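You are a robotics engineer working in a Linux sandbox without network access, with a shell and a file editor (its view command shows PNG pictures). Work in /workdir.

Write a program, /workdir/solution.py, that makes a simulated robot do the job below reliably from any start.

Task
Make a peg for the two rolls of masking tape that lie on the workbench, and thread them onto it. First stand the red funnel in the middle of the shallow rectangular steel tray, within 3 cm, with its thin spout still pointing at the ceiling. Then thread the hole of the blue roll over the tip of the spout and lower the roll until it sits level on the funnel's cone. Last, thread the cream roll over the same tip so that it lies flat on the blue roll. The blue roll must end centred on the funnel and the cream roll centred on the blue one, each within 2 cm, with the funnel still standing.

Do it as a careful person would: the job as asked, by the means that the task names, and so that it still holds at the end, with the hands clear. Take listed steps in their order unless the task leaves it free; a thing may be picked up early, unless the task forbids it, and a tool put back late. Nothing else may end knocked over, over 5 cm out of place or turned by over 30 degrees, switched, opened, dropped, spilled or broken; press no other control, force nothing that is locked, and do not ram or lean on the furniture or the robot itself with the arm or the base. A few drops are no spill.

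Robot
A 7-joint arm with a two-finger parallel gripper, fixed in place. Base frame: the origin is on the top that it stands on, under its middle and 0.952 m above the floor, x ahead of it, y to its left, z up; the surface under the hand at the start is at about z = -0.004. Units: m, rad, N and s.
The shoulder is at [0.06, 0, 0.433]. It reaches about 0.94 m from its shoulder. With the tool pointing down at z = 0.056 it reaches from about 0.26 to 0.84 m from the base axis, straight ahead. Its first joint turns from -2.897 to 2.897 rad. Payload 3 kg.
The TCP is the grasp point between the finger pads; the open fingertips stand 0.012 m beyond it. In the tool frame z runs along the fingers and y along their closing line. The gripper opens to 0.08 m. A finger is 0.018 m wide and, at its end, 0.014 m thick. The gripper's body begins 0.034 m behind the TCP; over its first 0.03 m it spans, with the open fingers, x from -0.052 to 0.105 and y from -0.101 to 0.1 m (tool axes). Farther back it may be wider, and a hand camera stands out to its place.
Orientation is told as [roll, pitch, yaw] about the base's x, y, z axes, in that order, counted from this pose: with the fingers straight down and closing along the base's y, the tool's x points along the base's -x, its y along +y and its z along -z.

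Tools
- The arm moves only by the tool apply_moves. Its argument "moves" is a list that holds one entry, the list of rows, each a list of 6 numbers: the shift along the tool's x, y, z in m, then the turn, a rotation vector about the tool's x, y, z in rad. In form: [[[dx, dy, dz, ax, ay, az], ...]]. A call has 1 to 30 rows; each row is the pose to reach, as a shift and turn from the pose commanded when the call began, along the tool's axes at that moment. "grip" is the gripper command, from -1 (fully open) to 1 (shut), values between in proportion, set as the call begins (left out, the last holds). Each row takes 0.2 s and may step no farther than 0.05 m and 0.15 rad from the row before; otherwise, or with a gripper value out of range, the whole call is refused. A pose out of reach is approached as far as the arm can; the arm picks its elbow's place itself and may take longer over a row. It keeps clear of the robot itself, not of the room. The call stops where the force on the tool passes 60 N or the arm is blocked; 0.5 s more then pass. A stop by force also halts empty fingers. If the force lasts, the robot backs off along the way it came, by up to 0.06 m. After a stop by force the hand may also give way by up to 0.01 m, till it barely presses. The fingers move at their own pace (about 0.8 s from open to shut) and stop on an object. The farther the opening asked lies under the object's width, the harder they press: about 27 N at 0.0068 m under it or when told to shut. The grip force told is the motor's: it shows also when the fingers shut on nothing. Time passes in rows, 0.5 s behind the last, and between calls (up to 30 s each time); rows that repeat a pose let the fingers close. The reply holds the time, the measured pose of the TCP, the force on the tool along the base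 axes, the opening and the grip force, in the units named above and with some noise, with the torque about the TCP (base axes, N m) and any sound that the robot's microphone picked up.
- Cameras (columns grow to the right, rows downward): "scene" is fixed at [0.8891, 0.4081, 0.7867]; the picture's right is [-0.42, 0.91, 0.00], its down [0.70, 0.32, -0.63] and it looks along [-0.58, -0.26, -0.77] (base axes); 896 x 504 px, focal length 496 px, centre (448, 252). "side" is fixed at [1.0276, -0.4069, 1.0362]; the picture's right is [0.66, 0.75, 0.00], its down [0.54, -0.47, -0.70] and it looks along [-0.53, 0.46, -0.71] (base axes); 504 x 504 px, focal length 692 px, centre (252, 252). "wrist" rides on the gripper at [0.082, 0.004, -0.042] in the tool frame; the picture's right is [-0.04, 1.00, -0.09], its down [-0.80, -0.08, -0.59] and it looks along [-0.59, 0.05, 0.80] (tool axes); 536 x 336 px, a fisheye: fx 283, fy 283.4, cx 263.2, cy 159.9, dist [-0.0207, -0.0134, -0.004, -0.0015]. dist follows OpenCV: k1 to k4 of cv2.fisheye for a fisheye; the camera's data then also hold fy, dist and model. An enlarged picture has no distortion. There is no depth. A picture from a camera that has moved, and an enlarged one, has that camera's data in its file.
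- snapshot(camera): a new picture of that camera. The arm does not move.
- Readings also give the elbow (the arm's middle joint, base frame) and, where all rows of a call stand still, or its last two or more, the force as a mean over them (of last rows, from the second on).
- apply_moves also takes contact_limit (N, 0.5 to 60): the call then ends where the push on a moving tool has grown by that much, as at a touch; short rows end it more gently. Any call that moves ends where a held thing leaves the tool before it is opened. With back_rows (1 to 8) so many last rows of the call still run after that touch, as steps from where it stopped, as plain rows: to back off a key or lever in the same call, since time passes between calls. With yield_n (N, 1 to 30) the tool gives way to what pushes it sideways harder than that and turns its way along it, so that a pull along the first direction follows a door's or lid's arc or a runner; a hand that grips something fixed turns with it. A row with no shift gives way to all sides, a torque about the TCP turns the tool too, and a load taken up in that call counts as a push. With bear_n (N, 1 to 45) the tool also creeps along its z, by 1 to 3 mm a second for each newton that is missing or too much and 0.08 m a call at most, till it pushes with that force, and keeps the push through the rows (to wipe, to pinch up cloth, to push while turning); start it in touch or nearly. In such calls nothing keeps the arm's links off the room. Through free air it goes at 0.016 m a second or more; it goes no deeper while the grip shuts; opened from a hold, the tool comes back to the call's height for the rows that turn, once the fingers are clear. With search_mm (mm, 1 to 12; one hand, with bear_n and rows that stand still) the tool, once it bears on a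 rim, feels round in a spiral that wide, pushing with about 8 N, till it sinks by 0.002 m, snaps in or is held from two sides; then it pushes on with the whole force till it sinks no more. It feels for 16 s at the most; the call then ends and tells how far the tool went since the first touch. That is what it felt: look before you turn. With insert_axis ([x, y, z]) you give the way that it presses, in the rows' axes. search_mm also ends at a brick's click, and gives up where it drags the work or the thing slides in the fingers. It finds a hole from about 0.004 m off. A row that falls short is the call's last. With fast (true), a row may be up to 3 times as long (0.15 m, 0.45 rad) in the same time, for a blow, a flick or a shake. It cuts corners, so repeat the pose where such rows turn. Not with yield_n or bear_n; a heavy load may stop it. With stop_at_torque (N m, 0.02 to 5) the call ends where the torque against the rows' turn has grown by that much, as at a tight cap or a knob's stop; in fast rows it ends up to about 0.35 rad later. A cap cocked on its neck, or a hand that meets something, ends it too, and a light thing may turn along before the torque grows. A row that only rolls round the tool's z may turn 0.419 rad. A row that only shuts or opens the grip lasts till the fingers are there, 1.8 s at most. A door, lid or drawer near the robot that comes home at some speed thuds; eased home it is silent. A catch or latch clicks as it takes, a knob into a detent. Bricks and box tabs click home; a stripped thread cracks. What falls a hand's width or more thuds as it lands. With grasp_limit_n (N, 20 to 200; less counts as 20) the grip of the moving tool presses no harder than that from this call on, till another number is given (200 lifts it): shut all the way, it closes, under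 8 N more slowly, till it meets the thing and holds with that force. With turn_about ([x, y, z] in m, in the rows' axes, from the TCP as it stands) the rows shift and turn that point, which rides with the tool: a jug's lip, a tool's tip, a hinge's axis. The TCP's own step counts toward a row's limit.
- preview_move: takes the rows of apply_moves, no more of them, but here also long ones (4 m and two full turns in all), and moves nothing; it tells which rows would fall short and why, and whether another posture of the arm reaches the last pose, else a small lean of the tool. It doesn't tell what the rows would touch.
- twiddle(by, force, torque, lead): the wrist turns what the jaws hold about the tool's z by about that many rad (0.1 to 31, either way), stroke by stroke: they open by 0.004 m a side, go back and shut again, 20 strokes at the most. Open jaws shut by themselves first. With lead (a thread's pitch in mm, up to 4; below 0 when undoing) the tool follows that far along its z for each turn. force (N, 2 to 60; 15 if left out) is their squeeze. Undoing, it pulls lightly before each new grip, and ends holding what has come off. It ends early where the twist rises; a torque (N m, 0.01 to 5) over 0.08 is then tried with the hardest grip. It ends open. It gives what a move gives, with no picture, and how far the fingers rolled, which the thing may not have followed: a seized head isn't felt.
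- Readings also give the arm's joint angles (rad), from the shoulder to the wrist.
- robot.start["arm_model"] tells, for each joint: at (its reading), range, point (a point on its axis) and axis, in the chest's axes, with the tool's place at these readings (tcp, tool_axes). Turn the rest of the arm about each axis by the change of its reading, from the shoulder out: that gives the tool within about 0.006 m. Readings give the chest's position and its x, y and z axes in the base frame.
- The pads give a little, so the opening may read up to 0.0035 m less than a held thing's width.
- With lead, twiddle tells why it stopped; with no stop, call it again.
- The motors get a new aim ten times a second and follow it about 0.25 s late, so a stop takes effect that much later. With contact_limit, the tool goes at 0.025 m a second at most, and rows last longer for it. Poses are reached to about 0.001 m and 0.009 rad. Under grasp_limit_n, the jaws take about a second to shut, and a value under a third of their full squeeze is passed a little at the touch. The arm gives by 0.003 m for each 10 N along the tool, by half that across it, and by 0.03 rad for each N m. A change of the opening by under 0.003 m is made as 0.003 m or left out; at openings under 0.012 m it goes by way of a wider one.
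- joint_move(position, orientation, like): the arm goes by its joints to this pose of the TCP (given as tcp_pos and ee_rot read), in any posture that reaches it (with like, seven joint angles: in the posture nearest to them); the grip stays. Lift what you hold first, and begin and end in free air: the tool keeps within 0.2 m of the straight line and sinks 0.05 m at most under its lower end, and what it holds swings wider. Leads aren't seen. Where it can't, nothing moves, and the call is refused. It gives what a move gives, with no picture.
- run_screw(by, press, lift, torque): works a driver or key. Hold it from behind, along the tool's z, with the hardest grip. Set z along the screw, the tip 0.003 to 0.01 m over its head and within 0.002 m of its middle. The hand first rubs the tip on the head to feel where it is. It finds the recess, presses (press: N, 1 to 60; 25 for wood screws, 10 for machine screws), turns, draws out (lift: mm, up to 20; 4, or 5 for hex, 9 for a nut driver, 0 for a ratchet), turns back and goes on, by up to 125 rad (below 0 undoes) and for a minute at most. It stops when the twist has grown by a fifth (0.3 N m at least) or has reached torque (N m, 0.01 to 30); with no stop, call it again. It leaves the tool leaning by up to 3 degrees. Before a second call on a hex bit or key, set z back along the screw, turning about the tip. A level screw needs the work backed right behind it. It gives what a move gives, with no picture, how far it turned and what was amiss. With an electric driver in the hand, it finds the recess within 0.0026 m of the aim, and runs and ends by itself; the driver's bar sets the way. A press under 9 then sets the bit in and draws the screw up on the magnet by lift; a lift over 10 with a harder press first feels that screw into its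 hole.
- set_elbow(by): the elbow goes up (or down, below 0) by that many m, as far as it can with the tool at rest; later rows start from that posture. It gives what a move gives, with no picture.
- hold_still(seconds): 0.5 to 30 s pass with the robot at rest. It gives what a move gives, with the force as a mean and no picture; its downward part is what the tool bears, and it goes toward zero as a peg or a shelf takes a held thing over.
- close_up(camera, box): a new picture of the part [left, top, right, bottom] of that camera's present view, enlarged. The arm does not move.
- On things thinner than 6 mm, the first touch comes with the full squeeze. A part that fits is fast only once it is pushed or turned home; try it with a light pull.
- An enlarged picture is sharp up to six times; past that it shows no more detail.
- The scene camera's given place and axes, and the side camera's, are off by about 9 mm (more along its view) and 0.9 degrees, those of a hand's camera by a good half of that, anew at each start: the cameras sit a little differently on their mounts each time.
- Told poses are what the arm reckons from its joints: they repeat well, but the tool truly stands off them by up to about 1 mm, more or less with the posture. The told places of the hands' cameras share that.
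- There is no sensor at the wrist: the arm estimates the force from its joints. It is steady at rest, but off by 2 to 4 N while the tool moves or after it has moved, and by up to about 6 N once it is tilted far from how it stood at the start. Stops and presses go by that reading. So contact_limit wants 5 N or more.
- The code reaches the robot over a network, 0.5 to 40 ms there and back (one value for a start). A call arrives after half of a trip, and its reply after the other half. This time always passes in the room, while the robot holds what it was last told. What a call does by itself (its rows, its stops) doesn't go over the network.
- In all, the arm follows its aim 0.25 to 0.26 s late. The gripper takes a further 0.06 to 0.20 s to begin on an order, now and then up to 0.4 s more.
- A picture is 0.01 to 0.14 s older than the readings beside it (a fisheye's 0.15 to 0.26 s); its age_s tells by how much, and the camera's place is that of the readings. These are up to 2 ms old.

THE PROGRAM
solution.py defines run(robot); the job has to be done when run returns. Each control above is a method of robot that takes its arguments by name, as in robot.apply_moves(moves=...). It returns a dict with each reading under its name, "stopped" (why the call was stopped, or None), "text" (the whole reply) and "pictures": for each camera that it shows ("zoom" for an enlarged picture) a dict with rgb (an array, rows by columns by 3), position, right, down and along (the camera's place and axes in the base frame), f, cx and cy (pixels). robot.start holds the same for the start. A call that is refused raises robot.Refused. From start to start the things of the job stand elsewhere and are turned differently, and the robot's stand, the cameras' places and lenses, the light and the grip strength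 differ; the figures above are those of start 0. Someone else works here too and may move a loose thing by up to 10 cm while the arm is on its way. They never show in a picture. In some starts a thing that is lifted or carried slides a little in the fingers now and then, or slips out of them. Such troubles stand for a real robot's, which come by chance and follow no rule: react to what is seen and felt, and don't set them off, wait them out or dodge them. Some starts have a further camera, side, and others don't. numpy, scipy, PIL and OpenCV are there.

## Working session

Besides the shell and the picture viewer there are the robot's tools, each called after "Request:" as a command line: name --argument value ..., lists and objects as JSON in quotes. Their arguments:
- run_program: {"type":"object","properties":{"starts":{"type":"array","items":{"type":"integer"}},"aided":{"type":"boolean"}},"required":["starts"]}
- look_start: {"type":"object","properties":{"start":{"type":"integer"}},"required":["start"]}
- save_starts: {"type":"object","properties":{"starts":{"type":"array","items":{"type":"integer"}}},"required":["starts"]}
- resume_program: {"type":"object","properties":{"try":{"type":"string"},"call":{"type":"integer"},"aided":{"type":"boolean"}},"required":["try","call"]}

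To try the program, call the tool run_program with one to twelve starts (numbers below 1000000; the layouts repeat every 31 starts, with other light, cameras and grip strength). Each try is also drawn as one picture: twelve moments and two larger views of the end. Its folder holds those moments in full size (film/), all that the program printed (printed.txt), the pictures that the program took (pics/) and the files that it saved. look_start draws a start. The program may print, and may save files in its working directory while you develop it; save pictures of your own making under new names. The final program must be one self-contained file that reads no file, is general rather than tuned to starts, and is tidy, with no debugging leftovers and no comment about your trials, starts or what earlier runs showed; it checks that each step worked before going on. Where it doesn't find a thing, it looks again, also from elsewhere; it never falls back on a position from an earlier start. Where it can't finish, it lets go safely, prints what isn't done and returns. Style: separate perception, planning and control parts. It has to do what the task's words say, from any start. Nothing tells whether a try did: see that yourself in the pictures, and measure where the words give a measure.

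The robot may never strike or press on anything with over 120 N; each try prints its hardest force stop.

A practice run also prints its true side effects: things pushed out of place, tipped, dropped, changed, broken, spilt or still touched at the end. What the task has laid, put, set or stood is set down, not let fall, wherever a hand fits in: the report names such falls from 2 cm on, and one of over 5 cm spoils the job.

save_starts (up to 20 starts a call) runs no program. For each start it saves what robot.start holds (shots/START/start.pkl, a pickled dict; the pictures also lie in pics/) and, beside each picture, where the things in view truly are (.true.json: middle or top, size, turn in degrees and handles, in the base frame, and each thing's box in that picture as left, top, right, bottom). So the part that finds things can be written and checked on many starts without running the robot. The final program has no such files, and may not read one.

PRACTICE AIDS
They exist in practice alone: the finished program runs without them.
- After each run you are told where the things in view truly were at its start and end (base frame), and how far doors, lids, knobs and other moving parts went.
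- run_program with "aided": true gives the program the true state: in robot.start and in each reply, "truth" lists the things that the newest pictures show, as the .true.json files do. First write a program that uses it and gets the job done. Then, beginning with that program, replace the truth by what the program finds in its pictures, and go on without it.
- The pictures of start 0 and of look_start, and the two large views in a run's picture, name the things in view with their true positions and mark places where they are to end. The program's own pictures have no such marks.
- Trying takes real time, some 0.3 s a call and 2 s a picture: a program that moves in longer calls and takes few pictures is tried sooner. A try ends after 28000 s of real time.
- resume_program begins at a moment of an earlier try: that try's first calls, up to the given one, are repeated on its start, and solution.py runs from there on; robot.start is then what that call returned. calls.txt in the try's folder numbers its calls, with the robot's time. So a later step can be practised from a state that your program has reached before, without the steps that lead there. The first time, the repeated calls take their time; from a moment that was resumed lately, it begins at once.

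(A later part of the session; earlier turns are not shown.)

```bash
cd /workdir && cat dev/src/30_plan*
```

```text
# ======================================================================================
# Planning: grips
# ======================================================================================

# A roll is held by its wall with the hand leaning sideways this far, so that the spout passes
# in front of the palm while the back of the hand still clears the bench.
ROLL_LEAN = np.radians(50)
HEADINGS = np.radians(np.arange(0, 360, 15))
GRIP_PLAY = 0.016       # by how much the fingers are wider than a thing as they come down to it


def wall_grips(roll, lean, cant=0.0, outward=-0.001, height=0.0235):
    """Tool poses, in the roll's frame, with one finger in the hole and one outside.

    With a cant, the fingers point toward the roll's middle, which lengthens the arm's reach.
    """
    grips = []
    for heading, side in itertools.product(HEADINGS, (-1, 1)):
        axes = tool_axes(heading, lean)
        radial = side * axes[:, 1]
        wall = ((roll.radius + roll.hole) / 2 + outward) * radial + height * UP
        grips.append(pose_of(wall - 0.004 * np.sin(lean) * level(heading),
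                             turn(cant * np.cross(UP, radial)) @ axes))
    return grips


def spout_grips(funnel, lean, depth=1.0, short=0.0):
    """Tool poses, in the funnel's frame, on the spout and clear of its tip and of the cone."""
    depth = min(depth, 0.034 / np.cos(lean) - 0.008, 0.424 * funnel.height - 0.02)
    return [pose_of((funnel.height - depth) * UP - short * level(heading), tool_axes(heading, lean))
            for heading in HEADINGS]


def placing_grips(thing):
    """The grips by which a thing can be put in its place."""
    if isinstance(thing, Roll):
        return np.array(wall_grips(thing, ROLL_LEAN))
    return np.vstack([spout_grips(thing, lean) for lean in np.radians([20, 32, 45, 58])])


def fetching_grips(thing):
    """All grips that will do to bring a thing out of an awkward place or attitude."""
    if isinstance(thing, Roll):
        more = (wall_grips(thing, 0.0) + wall_grips(thing, ROLL_LEAN / 2)
                + wall_grips(thing, 0.0, np.radians(28), 0.005, thing.height + 0.002))
    elif thing.tilt < 1:
        more = spout_grips(thing, np.radians(47), depth=0.012, short=0.005)
    else:
        more = np.vstack([spout_grips(thing, lean) for lean in np.radians([-62, 82, 92])])
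    return np.vstack([placing_grips(thing), more])


def levelling_touches(roll):
    """Tool poses, in a leaning roll's frame, with the shut fingertips on its highest part."""
    high = unit(UP - roll.axis[2] * roll.axis) * (roll.radius - 0.007) + roll.height * roll.axis
    return np.linalg.inv(roll.pose) @ np.array(
        [pose_of(roll.position + high - axes @ (-0.009, 0, 0.012), axes)
         for axes in (tool_axes(heading, ROLL_LEAN) for heading in HEADINGS)])


def closed_grip(thing, grip):
    """A grip once the pads have drawn the thing to the middle between them."""
    closing = unit(grip[:3, 1] * (1, 1, 0))
    aside = grip[:3, 3] @ closing
    wall = (thing.radius + thing.hole) / 2 - 0.001 if isinstance(thing, Roll) else 0.0
    return shifted(grip, (np.sign(aside) * wall - aside) * closing)


def approach_direction(thing):
    return thing.axis if thing.tilt < 1 else UP


# ======================================================================================
# Planning: goals
# ======================================================================================

STEPS = ("funnel", "blue", "cream")
BASES = {"funnel": "tray", "blue": "funnel", "cream": "blue"}
DIP = 0.017             # by how much the held side of a roll is the higher as it meets the cone
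LIFT = 0.055
SAG = 0.015             # room under a carried thing, should it slide down in the fingers


def level_goals(place):
    return np.array([pose_of(place, turn(heading * UP)) for heading in HEADINGS])


def goals_of(name, things):
    """The poses, all at one place, in which a thing may end."""
    base = things[BASES[name]]
    if name == "funnel":        # its tab must point along the tray, or it would rest on the rim
        return np.array([pose_of(base.position + base.FLOOR * UP, turn((base.heading + off) * UP))
                         for off in np.radians([0, -12, 12, 180, 168, 192])])
    rise = base.seat(things[name].hole) if name == "blue" else base.height
    return level_goals(base.position + rise * UP)


def is_in_place(name, things):
    thing, place = things[name], goals_of(name, things)[0, :3, 3]
    return (off_centre(thing, things[BASES[name]]) < (0.022 if name == "funnel" else 0.013)
            and abs(thing.position[2] - place[2]) < 0.008 and thing.tilt < np.radians(5))


def dipped(tool, place, hole):
    """A tool pose that holds a roll level at a place on the cone, with the held side raised.

    The finger in the hole would meet the cone before the roll does. So the far side of the hole
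    goes to its seat first, and the held side follows when the fingers open.
    """
    toward = unit((tool[:3, 3] - place) * (1, 1, 0))
    return turned(tool, DIP / (2 * hole) * np.cross(toward, UP), place - hole * toward)


def in_the_way(name, world):
    """The rolls that lie on a thing or in its place, the highest first."""
    thing, place = world.things[name], goals_of(name, world.things)[0, :3, 3]
    if is_loaded_in_tray(thing, world):
        return []

    def overlaps(roll, middle):
        gaps = np.linalg.norm((placed(roll.pose, roll.face()) - middle)[:, :2], axis=1)
        return gaps.min() < thing.radius + 0.004

    rolls = [other for other in world.others(name) if other.name in STEPS[STEPS.index(name):]
             and (overlaps(other, place) or overlaps(other, thing.position)
                  and other.position[2] > thing.position[2] + 0.003)]
    return [roll.name for roll in sorted(rolls, key=lambda roll: -roll.position[2])]


def is_threaded(thing, funnel):
    middle = funnel.local(thing.position + thing.height / 2 * thing.axis)
    return (isinstance(thing, Roll) and np.hypot(*middle[:2]) < thing.hole
            and 0 < middle[2] < funnel.height)


def is_loaded_in_tray(thing, world):
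    """Whether the thing is the funnel, standing in the tray with a roll on it."""
    return (isinstance(thing, Funnel) and thing.tilt < 0.05
            and world.things["tray"].surrounds(thing.position)
            and any(is_threaded(other, thing) for other in world.others(thing.name)))


def headroom(thing, funnel):
    """How far a thing must rise from where it rests before it may go sideways."""
    if is_threaded(thing, funnel):
        return funnel.position[2] + funnel.height + 0.03 - thing.position[2]
    return LIFT


def lift_shifts(thing, funnel):
    """The shifts by which a thing is taken up; from under the robot's plate it comes out first."""
    nearest = np.clip(thing.position, PLATE[0] - PLATE[1], PLATE[0] + PLATE[1])
    away = (thing.position - nearest) * (1, 1, 0)
    out = unit(away) * max(thing.radius + thing.TAB + 0.025 - np.linalg.norm(away), 0)
    return [0.012 * UP, 0.03 * UP + out, headroom(thing, funnel) * UP + out]


def free_places(name, world):
    """Bare places on the bench where a thing can be put aside, the best first."""
    thing, tray = world.things[name], world.things["tray"]
    # Whatever lies between the robot's foot and places where things stood is on the bench.
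    corners = [world.bench * UP, *world.first_places.values()]
    places = np.mean(list(itertools.combinations_with_replacement(corners, 8)), axis=1)
    disc = np.vstack([share * (thing.radius + 0.02) * SPOKES[::4] for share in (0.5, 1.0)])
    points = places[:, None] + disc + 0.015 * UP
    room = np.min([other.distance(points) for other in world.others(name)]
                  + [world.clutter.distance(points), stand_distance(points + 0.07 * UP),
                     box_distance(tray.local(points), 0.0, tray.size)], axis=(0, 2))
    cost = (risk(room, 0.07, 0.005) + 6 * np.abs(np.hypot(*(places - SHOULDER).T[:2]) - 0.5)
            + np.linalg.norm(places - thing.position, axis=1))
    while cost.min() < PROHIBITIVE:
        place = places[cost.argmin()]
        cost += (np.linalg.norm(places - place, axis=1) < 0.1) * PROHIBITIVE
        yield place


# ======================================================================================
# Planning: ways for the arm
# ======================================================================================

PROHIBITIVE = 100.0
TRAVEL_HEIGHT = 0.39


@dataclass
class Carry:
    """Tool poses from the grip to where the thing hangs over its goal."""
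    cost: float
    grip: np.ndarray
    joints: np.ndarray
    path: np.ndarray
    end: np.ndarray


def risk(clearance, comfort, least):
    """A cost that grows as a clearance shrinks, and is prohibitive under the least."""
    return (3 * (np.maximum(comfort - clearance, 0) / (comfort - least)) ** 2
            + (clearance < least) * PROHIBITIVE)


def way_cost(costs):
    """The cost of ways from the costs of their steps."""
    worst = costs.max(axis=-1)
    return 0.5 * worst + 2 * costs.mean(axis=-1) + (worst > PROHIBITIVE / 2) * PROHIBITIVE


def box_edge_points(middle, half, spacing=0.008):
    corners = middle + half * np.array(list(itertools.product((-1, 1), repeat=3)))
    return np.vstack([np.linspace(a, b, 2 + int(np.linalg.norm(b - a) / spacing))
                      for a, b in itertools.combinations(corners, 2) if (a != b).sum() == 1])


class Planner:
    HEIGHTS = (0.0, 0.03, 0.12, 0.2, 0.28)                  # of a track, over the least
    BENDS = (0.0, 0.1, -0.1, 0.2, -0.2, 0.32, -0.32, 0.45, -0.45)
    SHARES = np.r_[np.zeros(4), np.linspace(0, 1, 20), np.ones(3)]      # of the way, at each step

    def __init__(self, world, limits, camera):
        """Camera is the hand camera's pose in the tool frame."""
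        self.world, self.limits, self.camera = world, limits, camera
        self.failed_grips = []
        housing = camera[:3, 3] - 0.02 * camera[:3, 2]
        self.hand_balls = np.array(
            [(0, y, z, 0.021) for y in np.linspace(-0.083, 0.083, 6) for z in (-0.053, -0.092)]
            + [(0, y, -0.008, 0.02) for y in (-0.033, 0.033)]
            + [(-0.039, 0, -0.066, 0.024), (*housing, 0.026), (0.05, 0, -0.086, 0.014),
               (0, 0.085, -0.115, 0.02), (-0.05, -0.05, -0.132, 0.028), (0, 0, -0.14, 0.05),
               (0, 0, -0.19, 0.05), (0, 0, -0.22, 0.055)])
        self.fittings = np.array([[(-0.041, 0, -0.066), (0.011, 0.016, 0.02)],
                                  [housing, (0.018, 0.018, 0.018)]])

    # ---- costs ----

    def postures(self, poses):
        """Postures that reach tool poses, as (index of the pose, joints, cost)."""
        seeds = np.array([(-0.8 * swivel, 0.4, swivel, 2.0, 0, 0.9, roll)
                          for swivel in (0, -0.6, 0.6) for roll in (-2.7, -0.8, 1.1)])
        index = np.repeat(np.arange(len(poses)), len(seeds))
        joints = np.tile(seeds, (len(poses), 1))
        joints[:, 0] += heading_of(poses[index, :3, 3] - 0.2 * poses[index, :3, 2] - SHOULDER)
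        joints, miss = reach_for(np.clip(joints, *self.limits.T), poses[index], self.limits, 40)
        cost = self._posture_cost(joints, miss) + 0.2 * np.abs(joints[:, 2] * joints[:, 1])
        _, distinct = np.unique(np.c_[index, np.round(joints / 0.4)], axis=0, return_index=True)
        keep = distinct[cost[distinct] < PROHIBITIVE]
        return index[keep], joints[keep], cost[keep]

    def _posture_cost(self, joints, miss):
        """Nearness to the joints' ends, to full stretch, to the stand and to the clutter."""
        spare = np.minimum(joints - self.limits[:, 0], self.limits[:, 1] - joints).min(axis=-1)
        cost = (risk(spare, 0.3, 0.03) + risk(joints[..., 3], 0.95, 0.49)
                + np.maximum(np.abs(joints[..., 4]) - 1.5, 0) + (miss > 0.002) * PROHIBITIVE)
        return cost + self._room_cost(*self._arm_balls(arm_frames(joints)))

    def _arm_balls(self, frames):
        wrist = placed(frames[..., 4, :, :], np.array(
            [(0, 0, 0), (0, 0.07, 0), (0, -0.07, 0), (0, 0.06, -0.1), (0, -0.06, -0.1),
             (0, 0, -0.2), (0, 0, -0.29), (0.08, 0, -0.38)]))
        hand = placed(frames[..., 7, :, :], self.hand_balls[:, :3])
        return np.concatenate([hand, wrist], axis=-2), np.r_[self.hand_balls[:, 3], [0.055] * 8]

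    def _room_cost(self, middles, radii):
        cost = risk((stand_distance(middles) - radii).min(axis=-1), 0.04, 0.006)
        if self.world.clutter is not None:
            cost += risk((self.world.clutter.distance(middles) - radii).min(axis=-1), 0.06, 0.004)
        return cost

    def _touch_cost(self, poses, name, opening, shifts):
        """Nearness of the hand to the bench and to the other things as it comes down to poses."""
        poses, back = np.unique(np.round(poses, 5) + 0.0, axis=0, return_inverse=True)
        rises = shifts[:, None, None]
        boxes = np.vstack([hand_boxes(opening), self.fittings])
        points = placed(poses, np.vstack([box_edge_points(*box) for box in boxes])) + rises
        gaps = np.min([thing.distance(points) + 0.004 * isinstance(thing, Funnel)   # it gives way
                       for thing in self.world.others(name)], axis=0)
        balls = placed(poses, self.hand_balls[:, :3]) + rises
        cost = (risk(gaps.min(axis=(0, 2)), 0.012, 0.001)
                + risk(points[0, ..., 2].min(axis=-1) - self.world.bench, 0.005, 0.0)
                + self._room_cost(balls, self.hand_balls[:, 3]).max(axis=0))
        return cost[back.ravel()]

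    def _trace(self, joints, paths):
        """The postures along paths of tool poses, and the cost of each of them."""
        trail, misses = [], []
        for step in range(paths.shape[1]):
            joints, miss = reach_for(joints, paths[:, step], self.limits, 3)
            trail.append(joints)
            misses.append(miss)
        trail = np.stack(trail, axis=1)
        return trail, self._posture_cost(trail, np.stack(misses, axis=1))

    # ---- looking and leaving ----

    def lookout(self, target, aside, height):
        """A high tool pose and posture from which the hand's camera sees a place."""
        outward = unit((target - SHOULDER) * (1, 1, 0))
        for swing, farthest in ((0.8, 0.58), (0.5, 0.54), (0.2, 0.48)):
            radius = np.clip((target - SHOULDER) @ outward, 0.85 - farthest, farthest)
            eye = (SHOULDER * (1, 1, 0) + radius * outward - aside * np.cross(UP, outward)
                   + height * UP)
            along = unit(target - eye)
            right = unit(np.cross(level(heading_of(outward) + np.sign(aside) * swing), along))
            axes = np.column_stack([right, np.cross(along, right), along]) @ turn((-0.1, 0, 0))
            pose = pose_of(eye, axes) @ np.linalg.inv(self.camera)
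            _, joints, cost = self.postures(pose[None])
            if len(cost) and cost.min() < 2:
                return pose, joints[cost.argmin()]
        return None

    def way_up(self, pose, joints, straight):
        """Tool poses from a pose up to the travelling height, and the posture there."""
        outward = unit((pose[:3, 3] - SHOULDER) * (1, 1, 0))
        rise = max(TRAVEL_HEIGHT - pose[2, 3], 0.0)
        knee = shifted(pose, min(straight, rise) * UP)
        asides = np.array([0.0, 0.07, -0.07, 0.14, -0.14, 0.21, -0.21])
        paths = np.array([[between(pose, knee, share) for share in np.linspace(0.25, 1, 4)]
                          + [between(knee, shifted(pose, rise * UP + aside * outward), share)
                             for share in np.linspace(0.1, 1, 10)] for aside in asides])
        trail, cost = self._trace(np.tile(joints, (len(paths), 1)), paths)
        best = np.argmin(cost.mean(axis=1) + cost[:, -1] + np.abs(asides))
        return [knee, paths[best, -1]], trail[best, -1]

    # ---- taking and carrying ----

    def best_grips(self, thing, grips):
        """Those of the grips that the arm can take, with postures and costs, the best first."""
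        poses = thing.pose @ grips
        lowest = 0.025 if is_threaded(thing, self.world.things["funnel"]) else 0.0
        shifts = np.outer((lowest, 0.03, 0.06), approach_direction(thing))
        touch = self._touch_cost(poses, thing.name, thing.grip_width + GRIP_PLAY,
                                 np.vstack([shifts, shifts[-1] + np.outer((0.04, 0.08), UP)]))
        for pose in self.failed_grips:
            touch += [3.0 * np.less(pose_gap(pose, other), (0.04, 0.4)).all() for other in poses]
        touch += 40 * grips[:, :2, 3] @ -thing.pose[2, :2] + 2 * np.sin(thing.tilt)     # high side
        usable = np.flatnonzero(touch < PROHIBITIVE)
        if not len(usable):
            return [], [], []
        index, joints, cost = self.postures(poses[usable])
        cost += touch[usable[index]]
        order = np.argsort(cost)[:100]
        return grips[usable[index[order]]], joints[order], cost[order]

    def transfer(self, thing, grips, goals):
        """The best way to take a resting thing by one of the grips to one of the goals."""
        grips, joints, cost = self.best_grips(thing, grips)
        return self._best_carry(thing, grips, joints, cost, goals) if len(grips) else None

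    def carry_on(self, thing, tool, joints, goals):
        """The best way to one of the goals for a thing that has been lifted."""
        grip = np.linalg.inv(thing.pose) @ tool
        return self._best_carry(thing, grip[None], joints[None], np.zeros(1), goals, lifted=True)

    def _best_carry(self, thing, grips, joints, start_cost, goals, lifted=False):
        """Try grips, goals and tracks in the order of their costs apart, till none can win."""
        funnel = self.world.things["funnel"]
        start = thing.position + (0 if lifted else lift_shifts(thing, funnel)[-1])
        hover = headroom(thing.at(goals[0]), funnel)
        tracks, track_cost = self._tracks(thing, start, goals[0, :3, 3] + hover * UP)
        ends = goals[None] @ grips[:, None]
        wrists = ends[..., :3, 3] - LINKS[-1, 2] * ends[..., :3, 2]
        end_cost = risk(0.8 - np.linalg.norm(wrists - SHOULDER, axis=-1), 0.08, 0.0)
        end_cost += self._touch_cost(ends.reshape(-1, 4, 4), thing.name, thing.grip_width,
                                     np.outer((0.025, 0.06, hover), UP)).reshape(end_cost.shape)
        twists = wrap(heading_of(goals[:, :3, 0]) - heading_of(levelled(thing, start)[:3, 0]))
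        twists = np.stack([twists, twists - 2 * np.pi * np.sign(twists)], axis=-1)
        bounds = ((start_cost[:, None] + end_cost)[:, :, None, None]
                  + 0.1 * twists[:, :, None] ** 2 + track_cost)
        order = np.argsort(bounds, axis=None)
        ranks = np.arange(6000)
        ranks = ranks + ranks ** 3 // 3_000_000         # ever sparser among the poorer ones
        best = None
        for batch in np.array_split(order[ranks[ranks < len(order)]], 40):
            if bounds.flat[batch[0]] > (best.cost - 0.3 if best else PROHIBITIVE):
                break
            grip, goal, twist, track = np.unravel_index(batch, bounds.shape)
            paths = self._routes(thing, tracks[track], twists[goal, twist]) @ grips[grip, None]
            cost = bounds.flat[batch] + self._arm_cost(thing, paths, joints[grip], hover)
            k = cost.argmin()
            if cost[k] < (best.cost if best else PROHIBITIVE):
                best = Carry(cost[k], grips[grip[k]], joints[grip[k]], paths[k],
                             ends[grip[k], goal[k]])
        return best

    def _tracks(self, thing, start, end):
        """Ways for a thing (up to a height, along a bent line, and down) and their costs."""
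        heights, bends = np.array(list(itertools.product(self.HEIGHTS, self.BENDS))).T
        vias = (start + end) / 2 + bends[:, None] * unit(np.cross(UP, end - start))
        s = self.SHARES[:, None]
        tracks = (1 - s) ** 2 * start + 2 * s * (1 - s) * vias[:, None] + s ** 2 * end
        cruise = self.world.bench + LIFT + heights[:, None]
        for place in (start, end):
            beyond = np.linalg.norm((tracks - place)[..., :2], axis=-1) - 0.1
            cruise = np.maximum(cruise, place[2] - 2 * np.maximum(beyond, 0))
        cruise = np.maximum(cruise, start[2] * (thing.tilt > 0.3))
        steps = np.arange(len(s))
        risen, sunk = np.minimum(steps / 4, 1), np.maximum(1 - steps[::-1] / 3, 0)
        tracks[..., 2] = (start[2] + risen * (cruise - start[2])) * (1 - sunk) + sunk * end[2]
        outline = np.vstack([thing.radius * SPOKES[::4] + z * UP for z in (-SAG, 0.026)])
        points = tracks[:, :, None] + outline
        points[..., 2] -= thing.radius * np.sin(thing.tilt) * (1 - s)
        cost = self._room_cost(points, thing.TAB) + self._passing_cost(thing, points, 0.0)
        return tracks, way_cost(cost) + 10 * heights + 2.5 * np.abs(bends)

    def _routes(self, thing, tracks, twists):
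        """Poses of a thing that is set upright and twisted as it goes along tracks."""
        s = self.SHARES[:, None]
        swing = turn_between(thing.pose[:3, :3], levelled(thing, thing.position)[:3, :3])
        routes = np.tile(np.eye(4), tracks.shape[:2] + (1, 1))
        routes[..., :3, 3] = tracks
        routes[..., :3, :3] = (turn(twists[:, None, None] * s * UP)
                               @ turn(np.minimum(1.4 * s, 1) * swing) @ thing.pose[:3, :3])
        return routes

    def _passing_cost(self, thing, middles, radii):
        """Nearness of moving balls to the bench and to the things other than the carried one."""
        gaps = np.min([other.distance(middles) for other in self.world.others(thing.name)]
                      + [middles[..., 2] - self.world.bench], axis=0)
        return risk((gaps - radii).min(axis=-1), 0.02, 0.003) / 2

    def _arm_cost(self, thing, paths, joints, hover):
        descent = np.repeat(paths[:, -1:], 3, axis=1)
        descent[:, :, 2, 3] -= hover * np.array([0.35, 0.7, 1.0])
        trail, cost = self._trace(joints, np.hstack([paths, descent]))
        cost[:, :paths.shape[1]] += self._passing_cost(
            thing, placed(paths, self.hand_balls[:, :3]), self.hand_balls[:, 3])
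        leap = np.abs(np.diff(trail, axis=1)).max(axis=(1, 2))
        return way_cost(cost) + 5 * np.maximum(leap - 0.3, 0)
```

```bash
cd /workdir && cat dev/src/00_head.py dev/src/10_geometry.py dev/src/20_views.py dev/src/21_things.py
```

```text
"""Stand the funnel in the steel tray and thread two rolls of tape onto its spout.

The parts, in order: the robot's geometry, perception, planning, control and the job.
Lengths are in metres, angles in radians and places in the base frame.
"""
import itertools
from dataclasses import dataclass

import cv2
import numpy as np
from scipy import ndimage
from scipy.spatial import KDTree
from scipy.spatial.transform import Rotation

# ======================================================================================
# Geometry
# ======================================================================================

UP = np.array([0.0, 0.0, 1.0])
TOOL_DOWN = np.diag([-1.0, 1.0, -1.0])
SHOULDER = np.array([0.06, 0.0, 0.433])
LINKS = np.array([SHOULDER, (0, 0, 0), (0, 0, 0.316), (0.0825, 0, 0), (-0.0825, 0, 0.384),
                  (0, 0, 0), (-0.088, 0, 0), (0, 0, 0.207)])
FULL_OPENING = 0.08
WORK_RADIUS = 1.08
PLATE = (np.array([-0.02, 0.04, 0.087]), np.array([0.171, 0.171, 0.014]))     # middle, half size
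COLUMNS = (((0.0, 0.0), 0.11, 0.08),             # middle, radius, top: the foot under the plate,
           ((-0.155, 0.17), 0.045, 2.0),         # the post on it,
           (SHOULDER[:2], 0.07, 0.5))            # and the arm's trunk


def unit(v):
    return v / np.maximum(np.linalg.norm(v, axis=-1, keepdims=True), 1e-12)


def wrap(angle):
    return (angle + np.pi) % (2 * np.pi) - np.pi


def level(angle):
    """Horizontal unit vectors at the given headings."""
    return np.stack([np.cos(angle), np.sin(angle), np.zeros_like(angle)], axis=-1)


def heading_of(v):
    return np.arctan2(v[..., 1], v[..., 0])


def turn(rotvec):
    rotvec = np.asarray(rotvec, float)
    return Rotation.from_rotvec(rotvec.reshape(-1, 3)).as_matrix().reshape(rotvec.shape + (3,))


def turn_between(first, second):
    """The rotation vector, in base axes, that takes one set of axes to another."""
    matrix = second @ np.swapaxes(first, -1, -2)
    return Rotation.from_matrix(matrix.reshape(-1, 3, 3)).as_rotvec().reshape(matrix.shape[:-1])


def pose_of(position, axes):
    pose = np.eye(4)
    pose[:3, :3], pose[:3, 3] = axes, position
    return pose


def shifted(pose, shift):
    return pose_of(pose[:3, 3] + shift, pose[:3, :3])


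def turned(pose, rotvec, about):
    return pose_of(about, turn(rotvec)) @ shifted(pose, -about)


def placed(pose, points):
    """Points given in the frame of a pose (or of many poses), told in the outer frame."""
    return points @ np.swapaxes(pose[..., :3, :3], -1, -2) + pose[..., None, :3, 3]


def tool_axes(heading, lean):
    """The fingers lean toward a heading, with the hand's camera on the upper side."""
    x = level(heading) * np.cos(lean) + UP * np.sin(lean)
    z = level(heading) * np.sin(lean) - UP * np.cos(lean)
    return np.column_stack([x, np.cross(z, x), z])


def tool_pose(reading):
    axes = Rotation.from_euler("xyz", reading["ee_rot"]).as_matrix() @ TOOL_DOWN
    return pose_of(reading["tcp_pos"], axes)


def pose_gap(first, second):
    """Distance and angle between two poses."""
    return (np.linalg.norm(second[:3, 3] - first[:3, 3]),
            np.linalg.norm(turn_between(first[:3, :3], second[:3, :3])))


def between(first, second, share):
    rotvec = turn_between(first[:3, :3], second[:3, :3])
    return pose_of(first[:3, 3] + share * (second[:3, 3] - first[:3, 3]),
                   turn(share * rotvec) @ first[:3, :3])


def box_distance(points, middle, half):
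    outside = np.abs(points - middle) - half
    return np.linalg.norm(np.maximum(outside, 0), axis=-1) + np.minimum(outside.max(axis=-1), 0)


def column_distance(points, middle, radius, top):
    aside = np.hypot(points[..., 0] - middle[0], points[..., 1] - middle[1]) - radius
    above = points[..., 2] - top
    return np.where((aside > 0) & (above > 0), np.hypot(aside, above), np.maximum(aside, above))


def stand_distance(points):
    """Distance from the robot's stand and trunk."""
    return np.minimum.reduce([box_distance(points, *PLATE)]
                             + [column_distance(points, *column) for column in COLUMNS])


def hand_boxes(opening):
    """Fingers and palm as boxes (middle, half size) in the tool frame."""
    boxes = [((0, 0, -0.073), (0.018, 0.102, 0.039))]
    for side in (-1, 1):
        boxes += [((0, side * (opening / 2 + 0.007), 0.003), (0.009, 0.007, 0.009)),
                  ((0, side * (opening / 2 + 0.017), -0.020), (0.0105, 0.009, 0.014))]
    return np.array(boxes)


def arm_frames(joints):
    """The frames of the seven joints and of the tool, for an array of postures."""
    frame = np.broadcast_to(np.eye(4), joints.shape[:-1] + (4, 4))
    frames = []
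    for index, link in enumerate(LINKS):
        step = np.broadcast_to(pose_of(link, np.eye(3)), frame.shape).copy()
        if index < 7:
            a, b = (2, 0) if index % 2 else (0, 1)
            cos, sin = np.cos(joints[..., index]), np.sin(joints[..., index])
            step[..., a, a], step[..., a, b], step[..., b, a], step[..., b, b] = cos, -sin, sin, cos
        frame = frame @ step
        frames.append(frame)
    return np.stack(frames, axis=-3)


def reach_for(joints, poses, limits, steps):
    """Postures moved toward tool poses by least joint motion, and by how much they miss."""
    for step in range(steps + 1):
        frames = arm_frames(joints)
        tool = frames[..., 7, :, :]
        error = np.concatenate([poses[..., :3, 3] - tool[..., :3, 3],
                                turn_between(tool[..., :3, :3], poses[..., :3, :3])], axis=-1)
        if step == steps:
            return joints, np.linalg.norm(error, axis=-1)
        axes = np.where(np.arange(7)[:, None] % 2, frames[..., :7, :3, 1], frames[..., :7, :3, 2])
        levers = tool[..., None, :3, 3] - frames[..., :7, :3, 3]
        columns = np.concatenate([np.cross(axes, levers), axes], axis=-1)
        normal = np.swapaxes(columns, -1, -2) @ columns + 1e-4 * np.eye(6)
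        change = (columns @ np.linalg.solve(normal, error[..., None]))[..., 0]
        change /= np.maximum(np.abs(change).max(axis=-1, keepdims=True) / 0.3, 1)
        joints = np.clip(joints + change, *limits.T)


# ======================================================================================
# Perception: pictures
# ======================================================================================

def redness(rgb):
    return (rgb[..., 0] - rgb[..., 1]) / (rgb[..., 0] + rgb[..., 1] + 25)


def blueness(rgb):
    return (rgb[..., 2] - rgb[..., 0]) / (rgb[..., 2] + rgb[..., 0] + 25)


def lightness(rgb):
    return np.log(np.minimum(rgb[..., 0], rgb[..., 1]) + 12)


def blur(image, sigma):
    return cv2.GaussianBlur(image.astype(np.float32), (0, 0), sigma)


def sample(image, pixels):
    """Bilinear samples of an image at an array of (column, row) places."""
    flat = pixels.reshape(-1, 2).astype(np.float32)
    padded = np.resize(flat, (-(-len(flat) // 512), 512, 2))
    values = cv2.remap(image, padded, None, cv2.INTER_LINEAR, borderMode=cv2.BORDER_REPLICATE)
    values = values.reshape((-1,) + image.shape[2:])[:len(flat)]
    return values.reshape(pixels.shape[:-1] + image.shape[2:])


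class View:
    """A picture with its camera.

    A view from the hand also has the tool's pose, the opening, and the mount: the shift and
    turn, in the camera's own axes, by which the camera truly stands off its told place.
    """

    WIDEST = 1.0        # the fisheye's picture goes black beyond this angle

    def __init__(self, picture, tool=None, opening=0.0, mount=None):
        self.rgb = np.asarray(picture["rgb"], np.float32)
        self.told = pose_of(picture["position"], np.column_stack(
            [picture["right"], picture["down"], picture["along"]]))
        self.focal = np.array([picture["f"], picture.get("fy", picture["f"])])
        self.centre = np.array([picture["cx"], picture["cy"]]) - 0.5
        self.bend = picture["dist"] if picture.get("model") == "fisheye" else None
        self.tool, self.opening = tool, opening
        self.remount(np.zeros(6) if mount is None else mount)

    def remount(self, mount):
        pose = self.told @ pose_of(mount[:3], turn(mount[3:]))
        self.position, self.axes = pose[:3, 3], pose[:3, :3]

    def _stretch(self, angle):
        square = angle * angle
        return 1 + square * np.polyval(self.bend[::-1], square)

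    def project(self, points):
        """The pixels of points, and which of them lie in the picture."""
        local = (points - self.position) @ self.axes
        off = np.maximum(np.hypot(local[..., 0], local[..., 1]), 1e-9)
        angle = np.minimum(np.arctan2(off, local[..., 2]), 1.4)
        radius = np.tan(angle) if self.bend is None else angle * self._stretch(angle)
        pixels = self.centre + self.focal * local[..., :2] * (radius / off)[..., None]
        rows, columns = self.rgb.shape[:2]
        inside = ((angle < self.WIDEST) & (pixels[..., 0] > 1) & (pixels[..., 0] < columns - 2)
                  & (pixels[..., 1] > 1) & (pixels[..., 1] < rows - 2))
        return pixels, inside

    def rays(self, pixels):
        flat = (pixels - self.centre) / self.focal
        radius = np.linalg.norm(flat, axis=-1, keepdims=True)
        angle = np.arctan(radius)
        if self.bend is not None:
            for _ in range(8):
                angle = np.minimum(radius / self._stretch(angle), 1.4)
        return np.concatenate([unit(flat) * np.sin(angle), np.cos(angle)], -1) @ self.axes.T

    def behind_hand(self, points, margin=0.002):
        """Which points the fingers or the palm hide."""
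        hidden = np.zeros(points.shape[:-1], bool)
        if self.tool is not None:
            eye = (self.position - self.tool[:3, 3]) @ self.tool[:3, :3]
            inverse = 1 / ((points - self.position) @ self.tool[:3, :3] + 1e-12)
            for middle, half in hand_boxes(self.opening):
                mid, spread = (middle - eye) * inverse, (half + margin) * np.abs(inverse)
                enter, leave = (mid - spread).max(-1), (mid + spread).min(-1)
                hidden |= (enter < leave) & (enter < 1) & (leave > 0)
        return hidden

    def colours(self, points, margin=0.006):
        """The colours seen toward points, and for which of them the view is open."""
        pixels, shown = self.project(points)
        shown[shown] = ~self.behind_hand(points[shown], margin)
        return sample(self.rgb, pixels), shown


# ======================================================================================
# Perception: the shapes of the things
# ======================================================================================

BLUE_CUE, RED_CUE, LIGHT_CUE = np.array([(-1, 0, 1), (1, -1, 0), (0.5, 0.5, 0)])
SPOKES = level(np.linspace(0, 2 * np.pi, 72, endpoint=False))


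def edge_rows(points, tangents, outward, cue, keep=True):
    """One row for each point of an edge across which a colour cue drops going outward."""
    columns = np.broadcast_arrays(points, tangents, outward, cue, np.reshape(keep, (-1, 1)))
    return np.stack(columns, axis=1)


def circle_rows(radius, height, outward, cue, keep=True):
    points = radius * SPOKES + height * UP
    return edge_rows(points, np.cross(UP, SPOKES), outward * SPOKES, cue, keep)


class Thing:
    """A rigid thing: its frame lies in the middle of its foot, z along its own upright.

    Each kind tells, in that frame, its edges as seen from an eye and some points of its face;
    also which colours it may have, and its signed distance from points in the base frame.
    """

    NOMINAL = np.zeros(0)
    RIDGE = False       # whether the edges are bright lines rather than steps
    TAB = 0.0           # how far a tab stands out from the rim

    def __init__(self, name, pose, scale=1.0):
        self.name, self.pose, self.size = name, pose, self.NOMINAL * scale

    position = property(lambda self: self.pose[:3, 3])
    axis = property(lambda self: self.pose[:3, 2])
    heading = property(lambda self: heading_of(self.pose[:3, 0]))
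    tilt = property(lambda self: np.arccos(np.clip(self.pose[2, 2], -1, 1)))
    radius = property(lambda self: self.size[0])
    height = property(lambda self: self.size[-1])

    @property
    def centre(self):
        """The middle of the foot, with some regard to the tab."""
        return self.position + self.TAB / 4 * self.pose[:3, 0]

    def at(self, pose):
        """The same thing at another pose."""
        return type(self)(self.name, pose, self.size / self.NOMINAL)

    def local(self, points):
        return (points - self.position) @ self.pose[:3, :3]


class Roll(Thing):
    NOMINAL = np.array([0.0584, 0.0396, 0.026])     # outer radius, hole's radius, height
    CORE = 1.08                                     # card core's outer radius over the hole's

    hole = property(lambda self: self.size[1])
    grip_width = property(lambda self: self.radius - self.hole)

    def edges(self, eye, size):
        radius, hole, height = size
        facing = SPOKES @ eye - radius
        cue = BLUE_CUE if self.name == "blue" else LIGHT_CUE
        rows = [circle_rows(radius, height, 1, cue, facing < 0),
                circle_rows(radius, 0.0, 1, cue, facing > 0),
                circle_rows(hole, height, -1, LIGHT_CUE)]
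        if self.name == "blue":
            rows.append(circle_rows(hole * self.CORE, height, -1, cue))
        return np.concatenate(rows)

    def face(self):
        return (self.radius - 0.42 * self.grip_width) * SPOKES[::3] + self.height * UP

    def has_colour(self, rgb):
        if self.name == "blue":
            return blueness(rgb) > 0.12
        return (np.abs(blueness(rgb) + 0.11) < 0.15) & (redness(rgb) < 0.12) & (rgb[..., 1] > 60)

    def distance(self, points):
        local = self.local(points)
        section = np.stack([np.hypot(local[..., 0], local[..., 1]), local[..., 2]], axis=-1)
        half = np.array([self.grip_width, self.height]) / 2
        return box_distance(section, half + (self.hole, 0), half)


class Funnel(Thing):
    """Mouth down and spout up; its x points to the tab on its rim."""

    NOMINAL = np.array([0.060, 0.130])              # rim's radius, height
    PROFILE = np.array([(1.0, 0.0), (0.999, 0.047), (0.15, 0.576), (0.104, 1.0)])
    TAB = 0.021

    grip_width = property(lambda self: 2 * self.radius_at(0.8 * self.height))

    def radius_at(self, height):
        radii, heights = (self.PROFILE * self.size).T
        return np.interp(height, heights, radii)

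    def seat(self, hole):
        """The height at which a ring rests on the cone."""
        radii, heights = (self.PROFILE * self.size)[::-1].T
        return np.interp(hole, radii, heights)

    def edges(self, eye, size):
        profile = self.PROFILE * size
        rows, facing = [], [np.full(len(SPOKES), eye[2] < 0)]
        for (r0, z0), (r1, z1) in zip(profile, profile[1:]):
            taper = (r0 - r1) / (z1 - z0)
            bound = r0 - taper * (eye[2] - z0)
            facing.append(SPOKES @ eye > bound)
            cosine = bound / max(np.hypot(*eye[:2]), 1e-6)
            for side in (-1, 1) if z0 > 0 else ():
                spoke = level(heading_of(eye) + side * np.arccos(np.clip(cosine, -1, 1)))
                line = np.linspace(r0 * spoke + z0 * UP, r1 * spoke + z1 * UP, 12)
                rows.append(edge_rows(line[1:-1], unit(line[-1] - line[0]),
                                      unit(spoke + taper * UP), RED_CUE, abs(cosine) < 0.97))
        facing.append(np.full(len(SPOKES), eye[2] > size[1]))
        for (radius, height), below, above in zip(profile, facing, facing[1:]):
            rows.append(circle_rows(radius, height, 1, RED_CUE, below != above))
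        rows[-1] = rows[-1][::3]
        return np.concatenate(rows)

    def face(self):
        heights = self.height * np.linspace(0.1, 0.9, 24)[:, None]
        return 0.8 * self.radius_at(heights) * level(2.4 * np.arange(24)) + heights * UP

    def has_colour(self, rgb):
        return redness(rgb) > 0.14

    def distance(self, points):
        local = self.local(points)
        section = np.stack([np.hypot(local[..., 0], local[..., 1]), local[..., 2]], axis=-1)
        corners = np.vstack([(0, 0), self.PROFILE, (0, 1)]) * self.size
        nearest = np.inf
        for start, run in zip(corners, np.diff(corners, axis=0)):
            share = np.clip((section - start) @ run / (run @ run), 0, 1)
            gap = np.linalg.norm(section - start - share[..., None] * run, axis=-1)
            nearest = np.minimum(nearest, gap)
        inside = ((section[..., 0] < self.radius_at(local[..., 2]))
                  & (local[..., 2] > 0) & (local[..., 2] < self.height))
        return np.where(inside, -nearest, nearest)


class Tray(Thing):
    """Its x runs along its length."""

    NOMINAL = np.array([0.103, 0.0715, 0.018])      # the rim's half length, half width, height
    RIDGE = True
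    FLOOR = 0.004

    def surrounds(self, point):
        return bool(np.all(np.abs(self.local(point)[:2]) < self.size[:2]))

    def edges(self, eye, size):
        rows = []
        for outward in level(np.arange(4) * np.pi / 2):
            along = np.cross(UP, outward)
            points = (outward + np.linspace(-0.8, 0.8, 20)[:, None] * along + 0.92 * UP) * size
            rows.append(edge_rows(points, along, outward, LIGHT_CUE))
        return np.concatenate(rows)

    def face(self):
        return (0.8 * SPOKES[::3] + 0.2 * UP) * self.size

    def has_colour(self, rgb):
        return np.ones(rgb.shape[:-1], bool)        # steel mirrors any colour

    def distance(self, points):
        local = self.local(points)
        body = box_distance(local, 0.0, self.size + (0.002, 0.002, 0))
        basin = box_distance(local, (self.FLOOR + self.height) * UP, self.size - (0.002, 0.002, 0))
        return np.maximum(body, -basin)


def levelled(thing, place):
    """The thing's pose when it is put upright at a place with the least turn."""
    swing = unit(np.cross(thing.axis, UP)) * thing.tilt
    return pose_of(place, turn(swing) @ thing.pose[:3, :3])


def off_centre(thing, other):
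    return np.linalg.norm((thing.centre - other.position)[:2])
```

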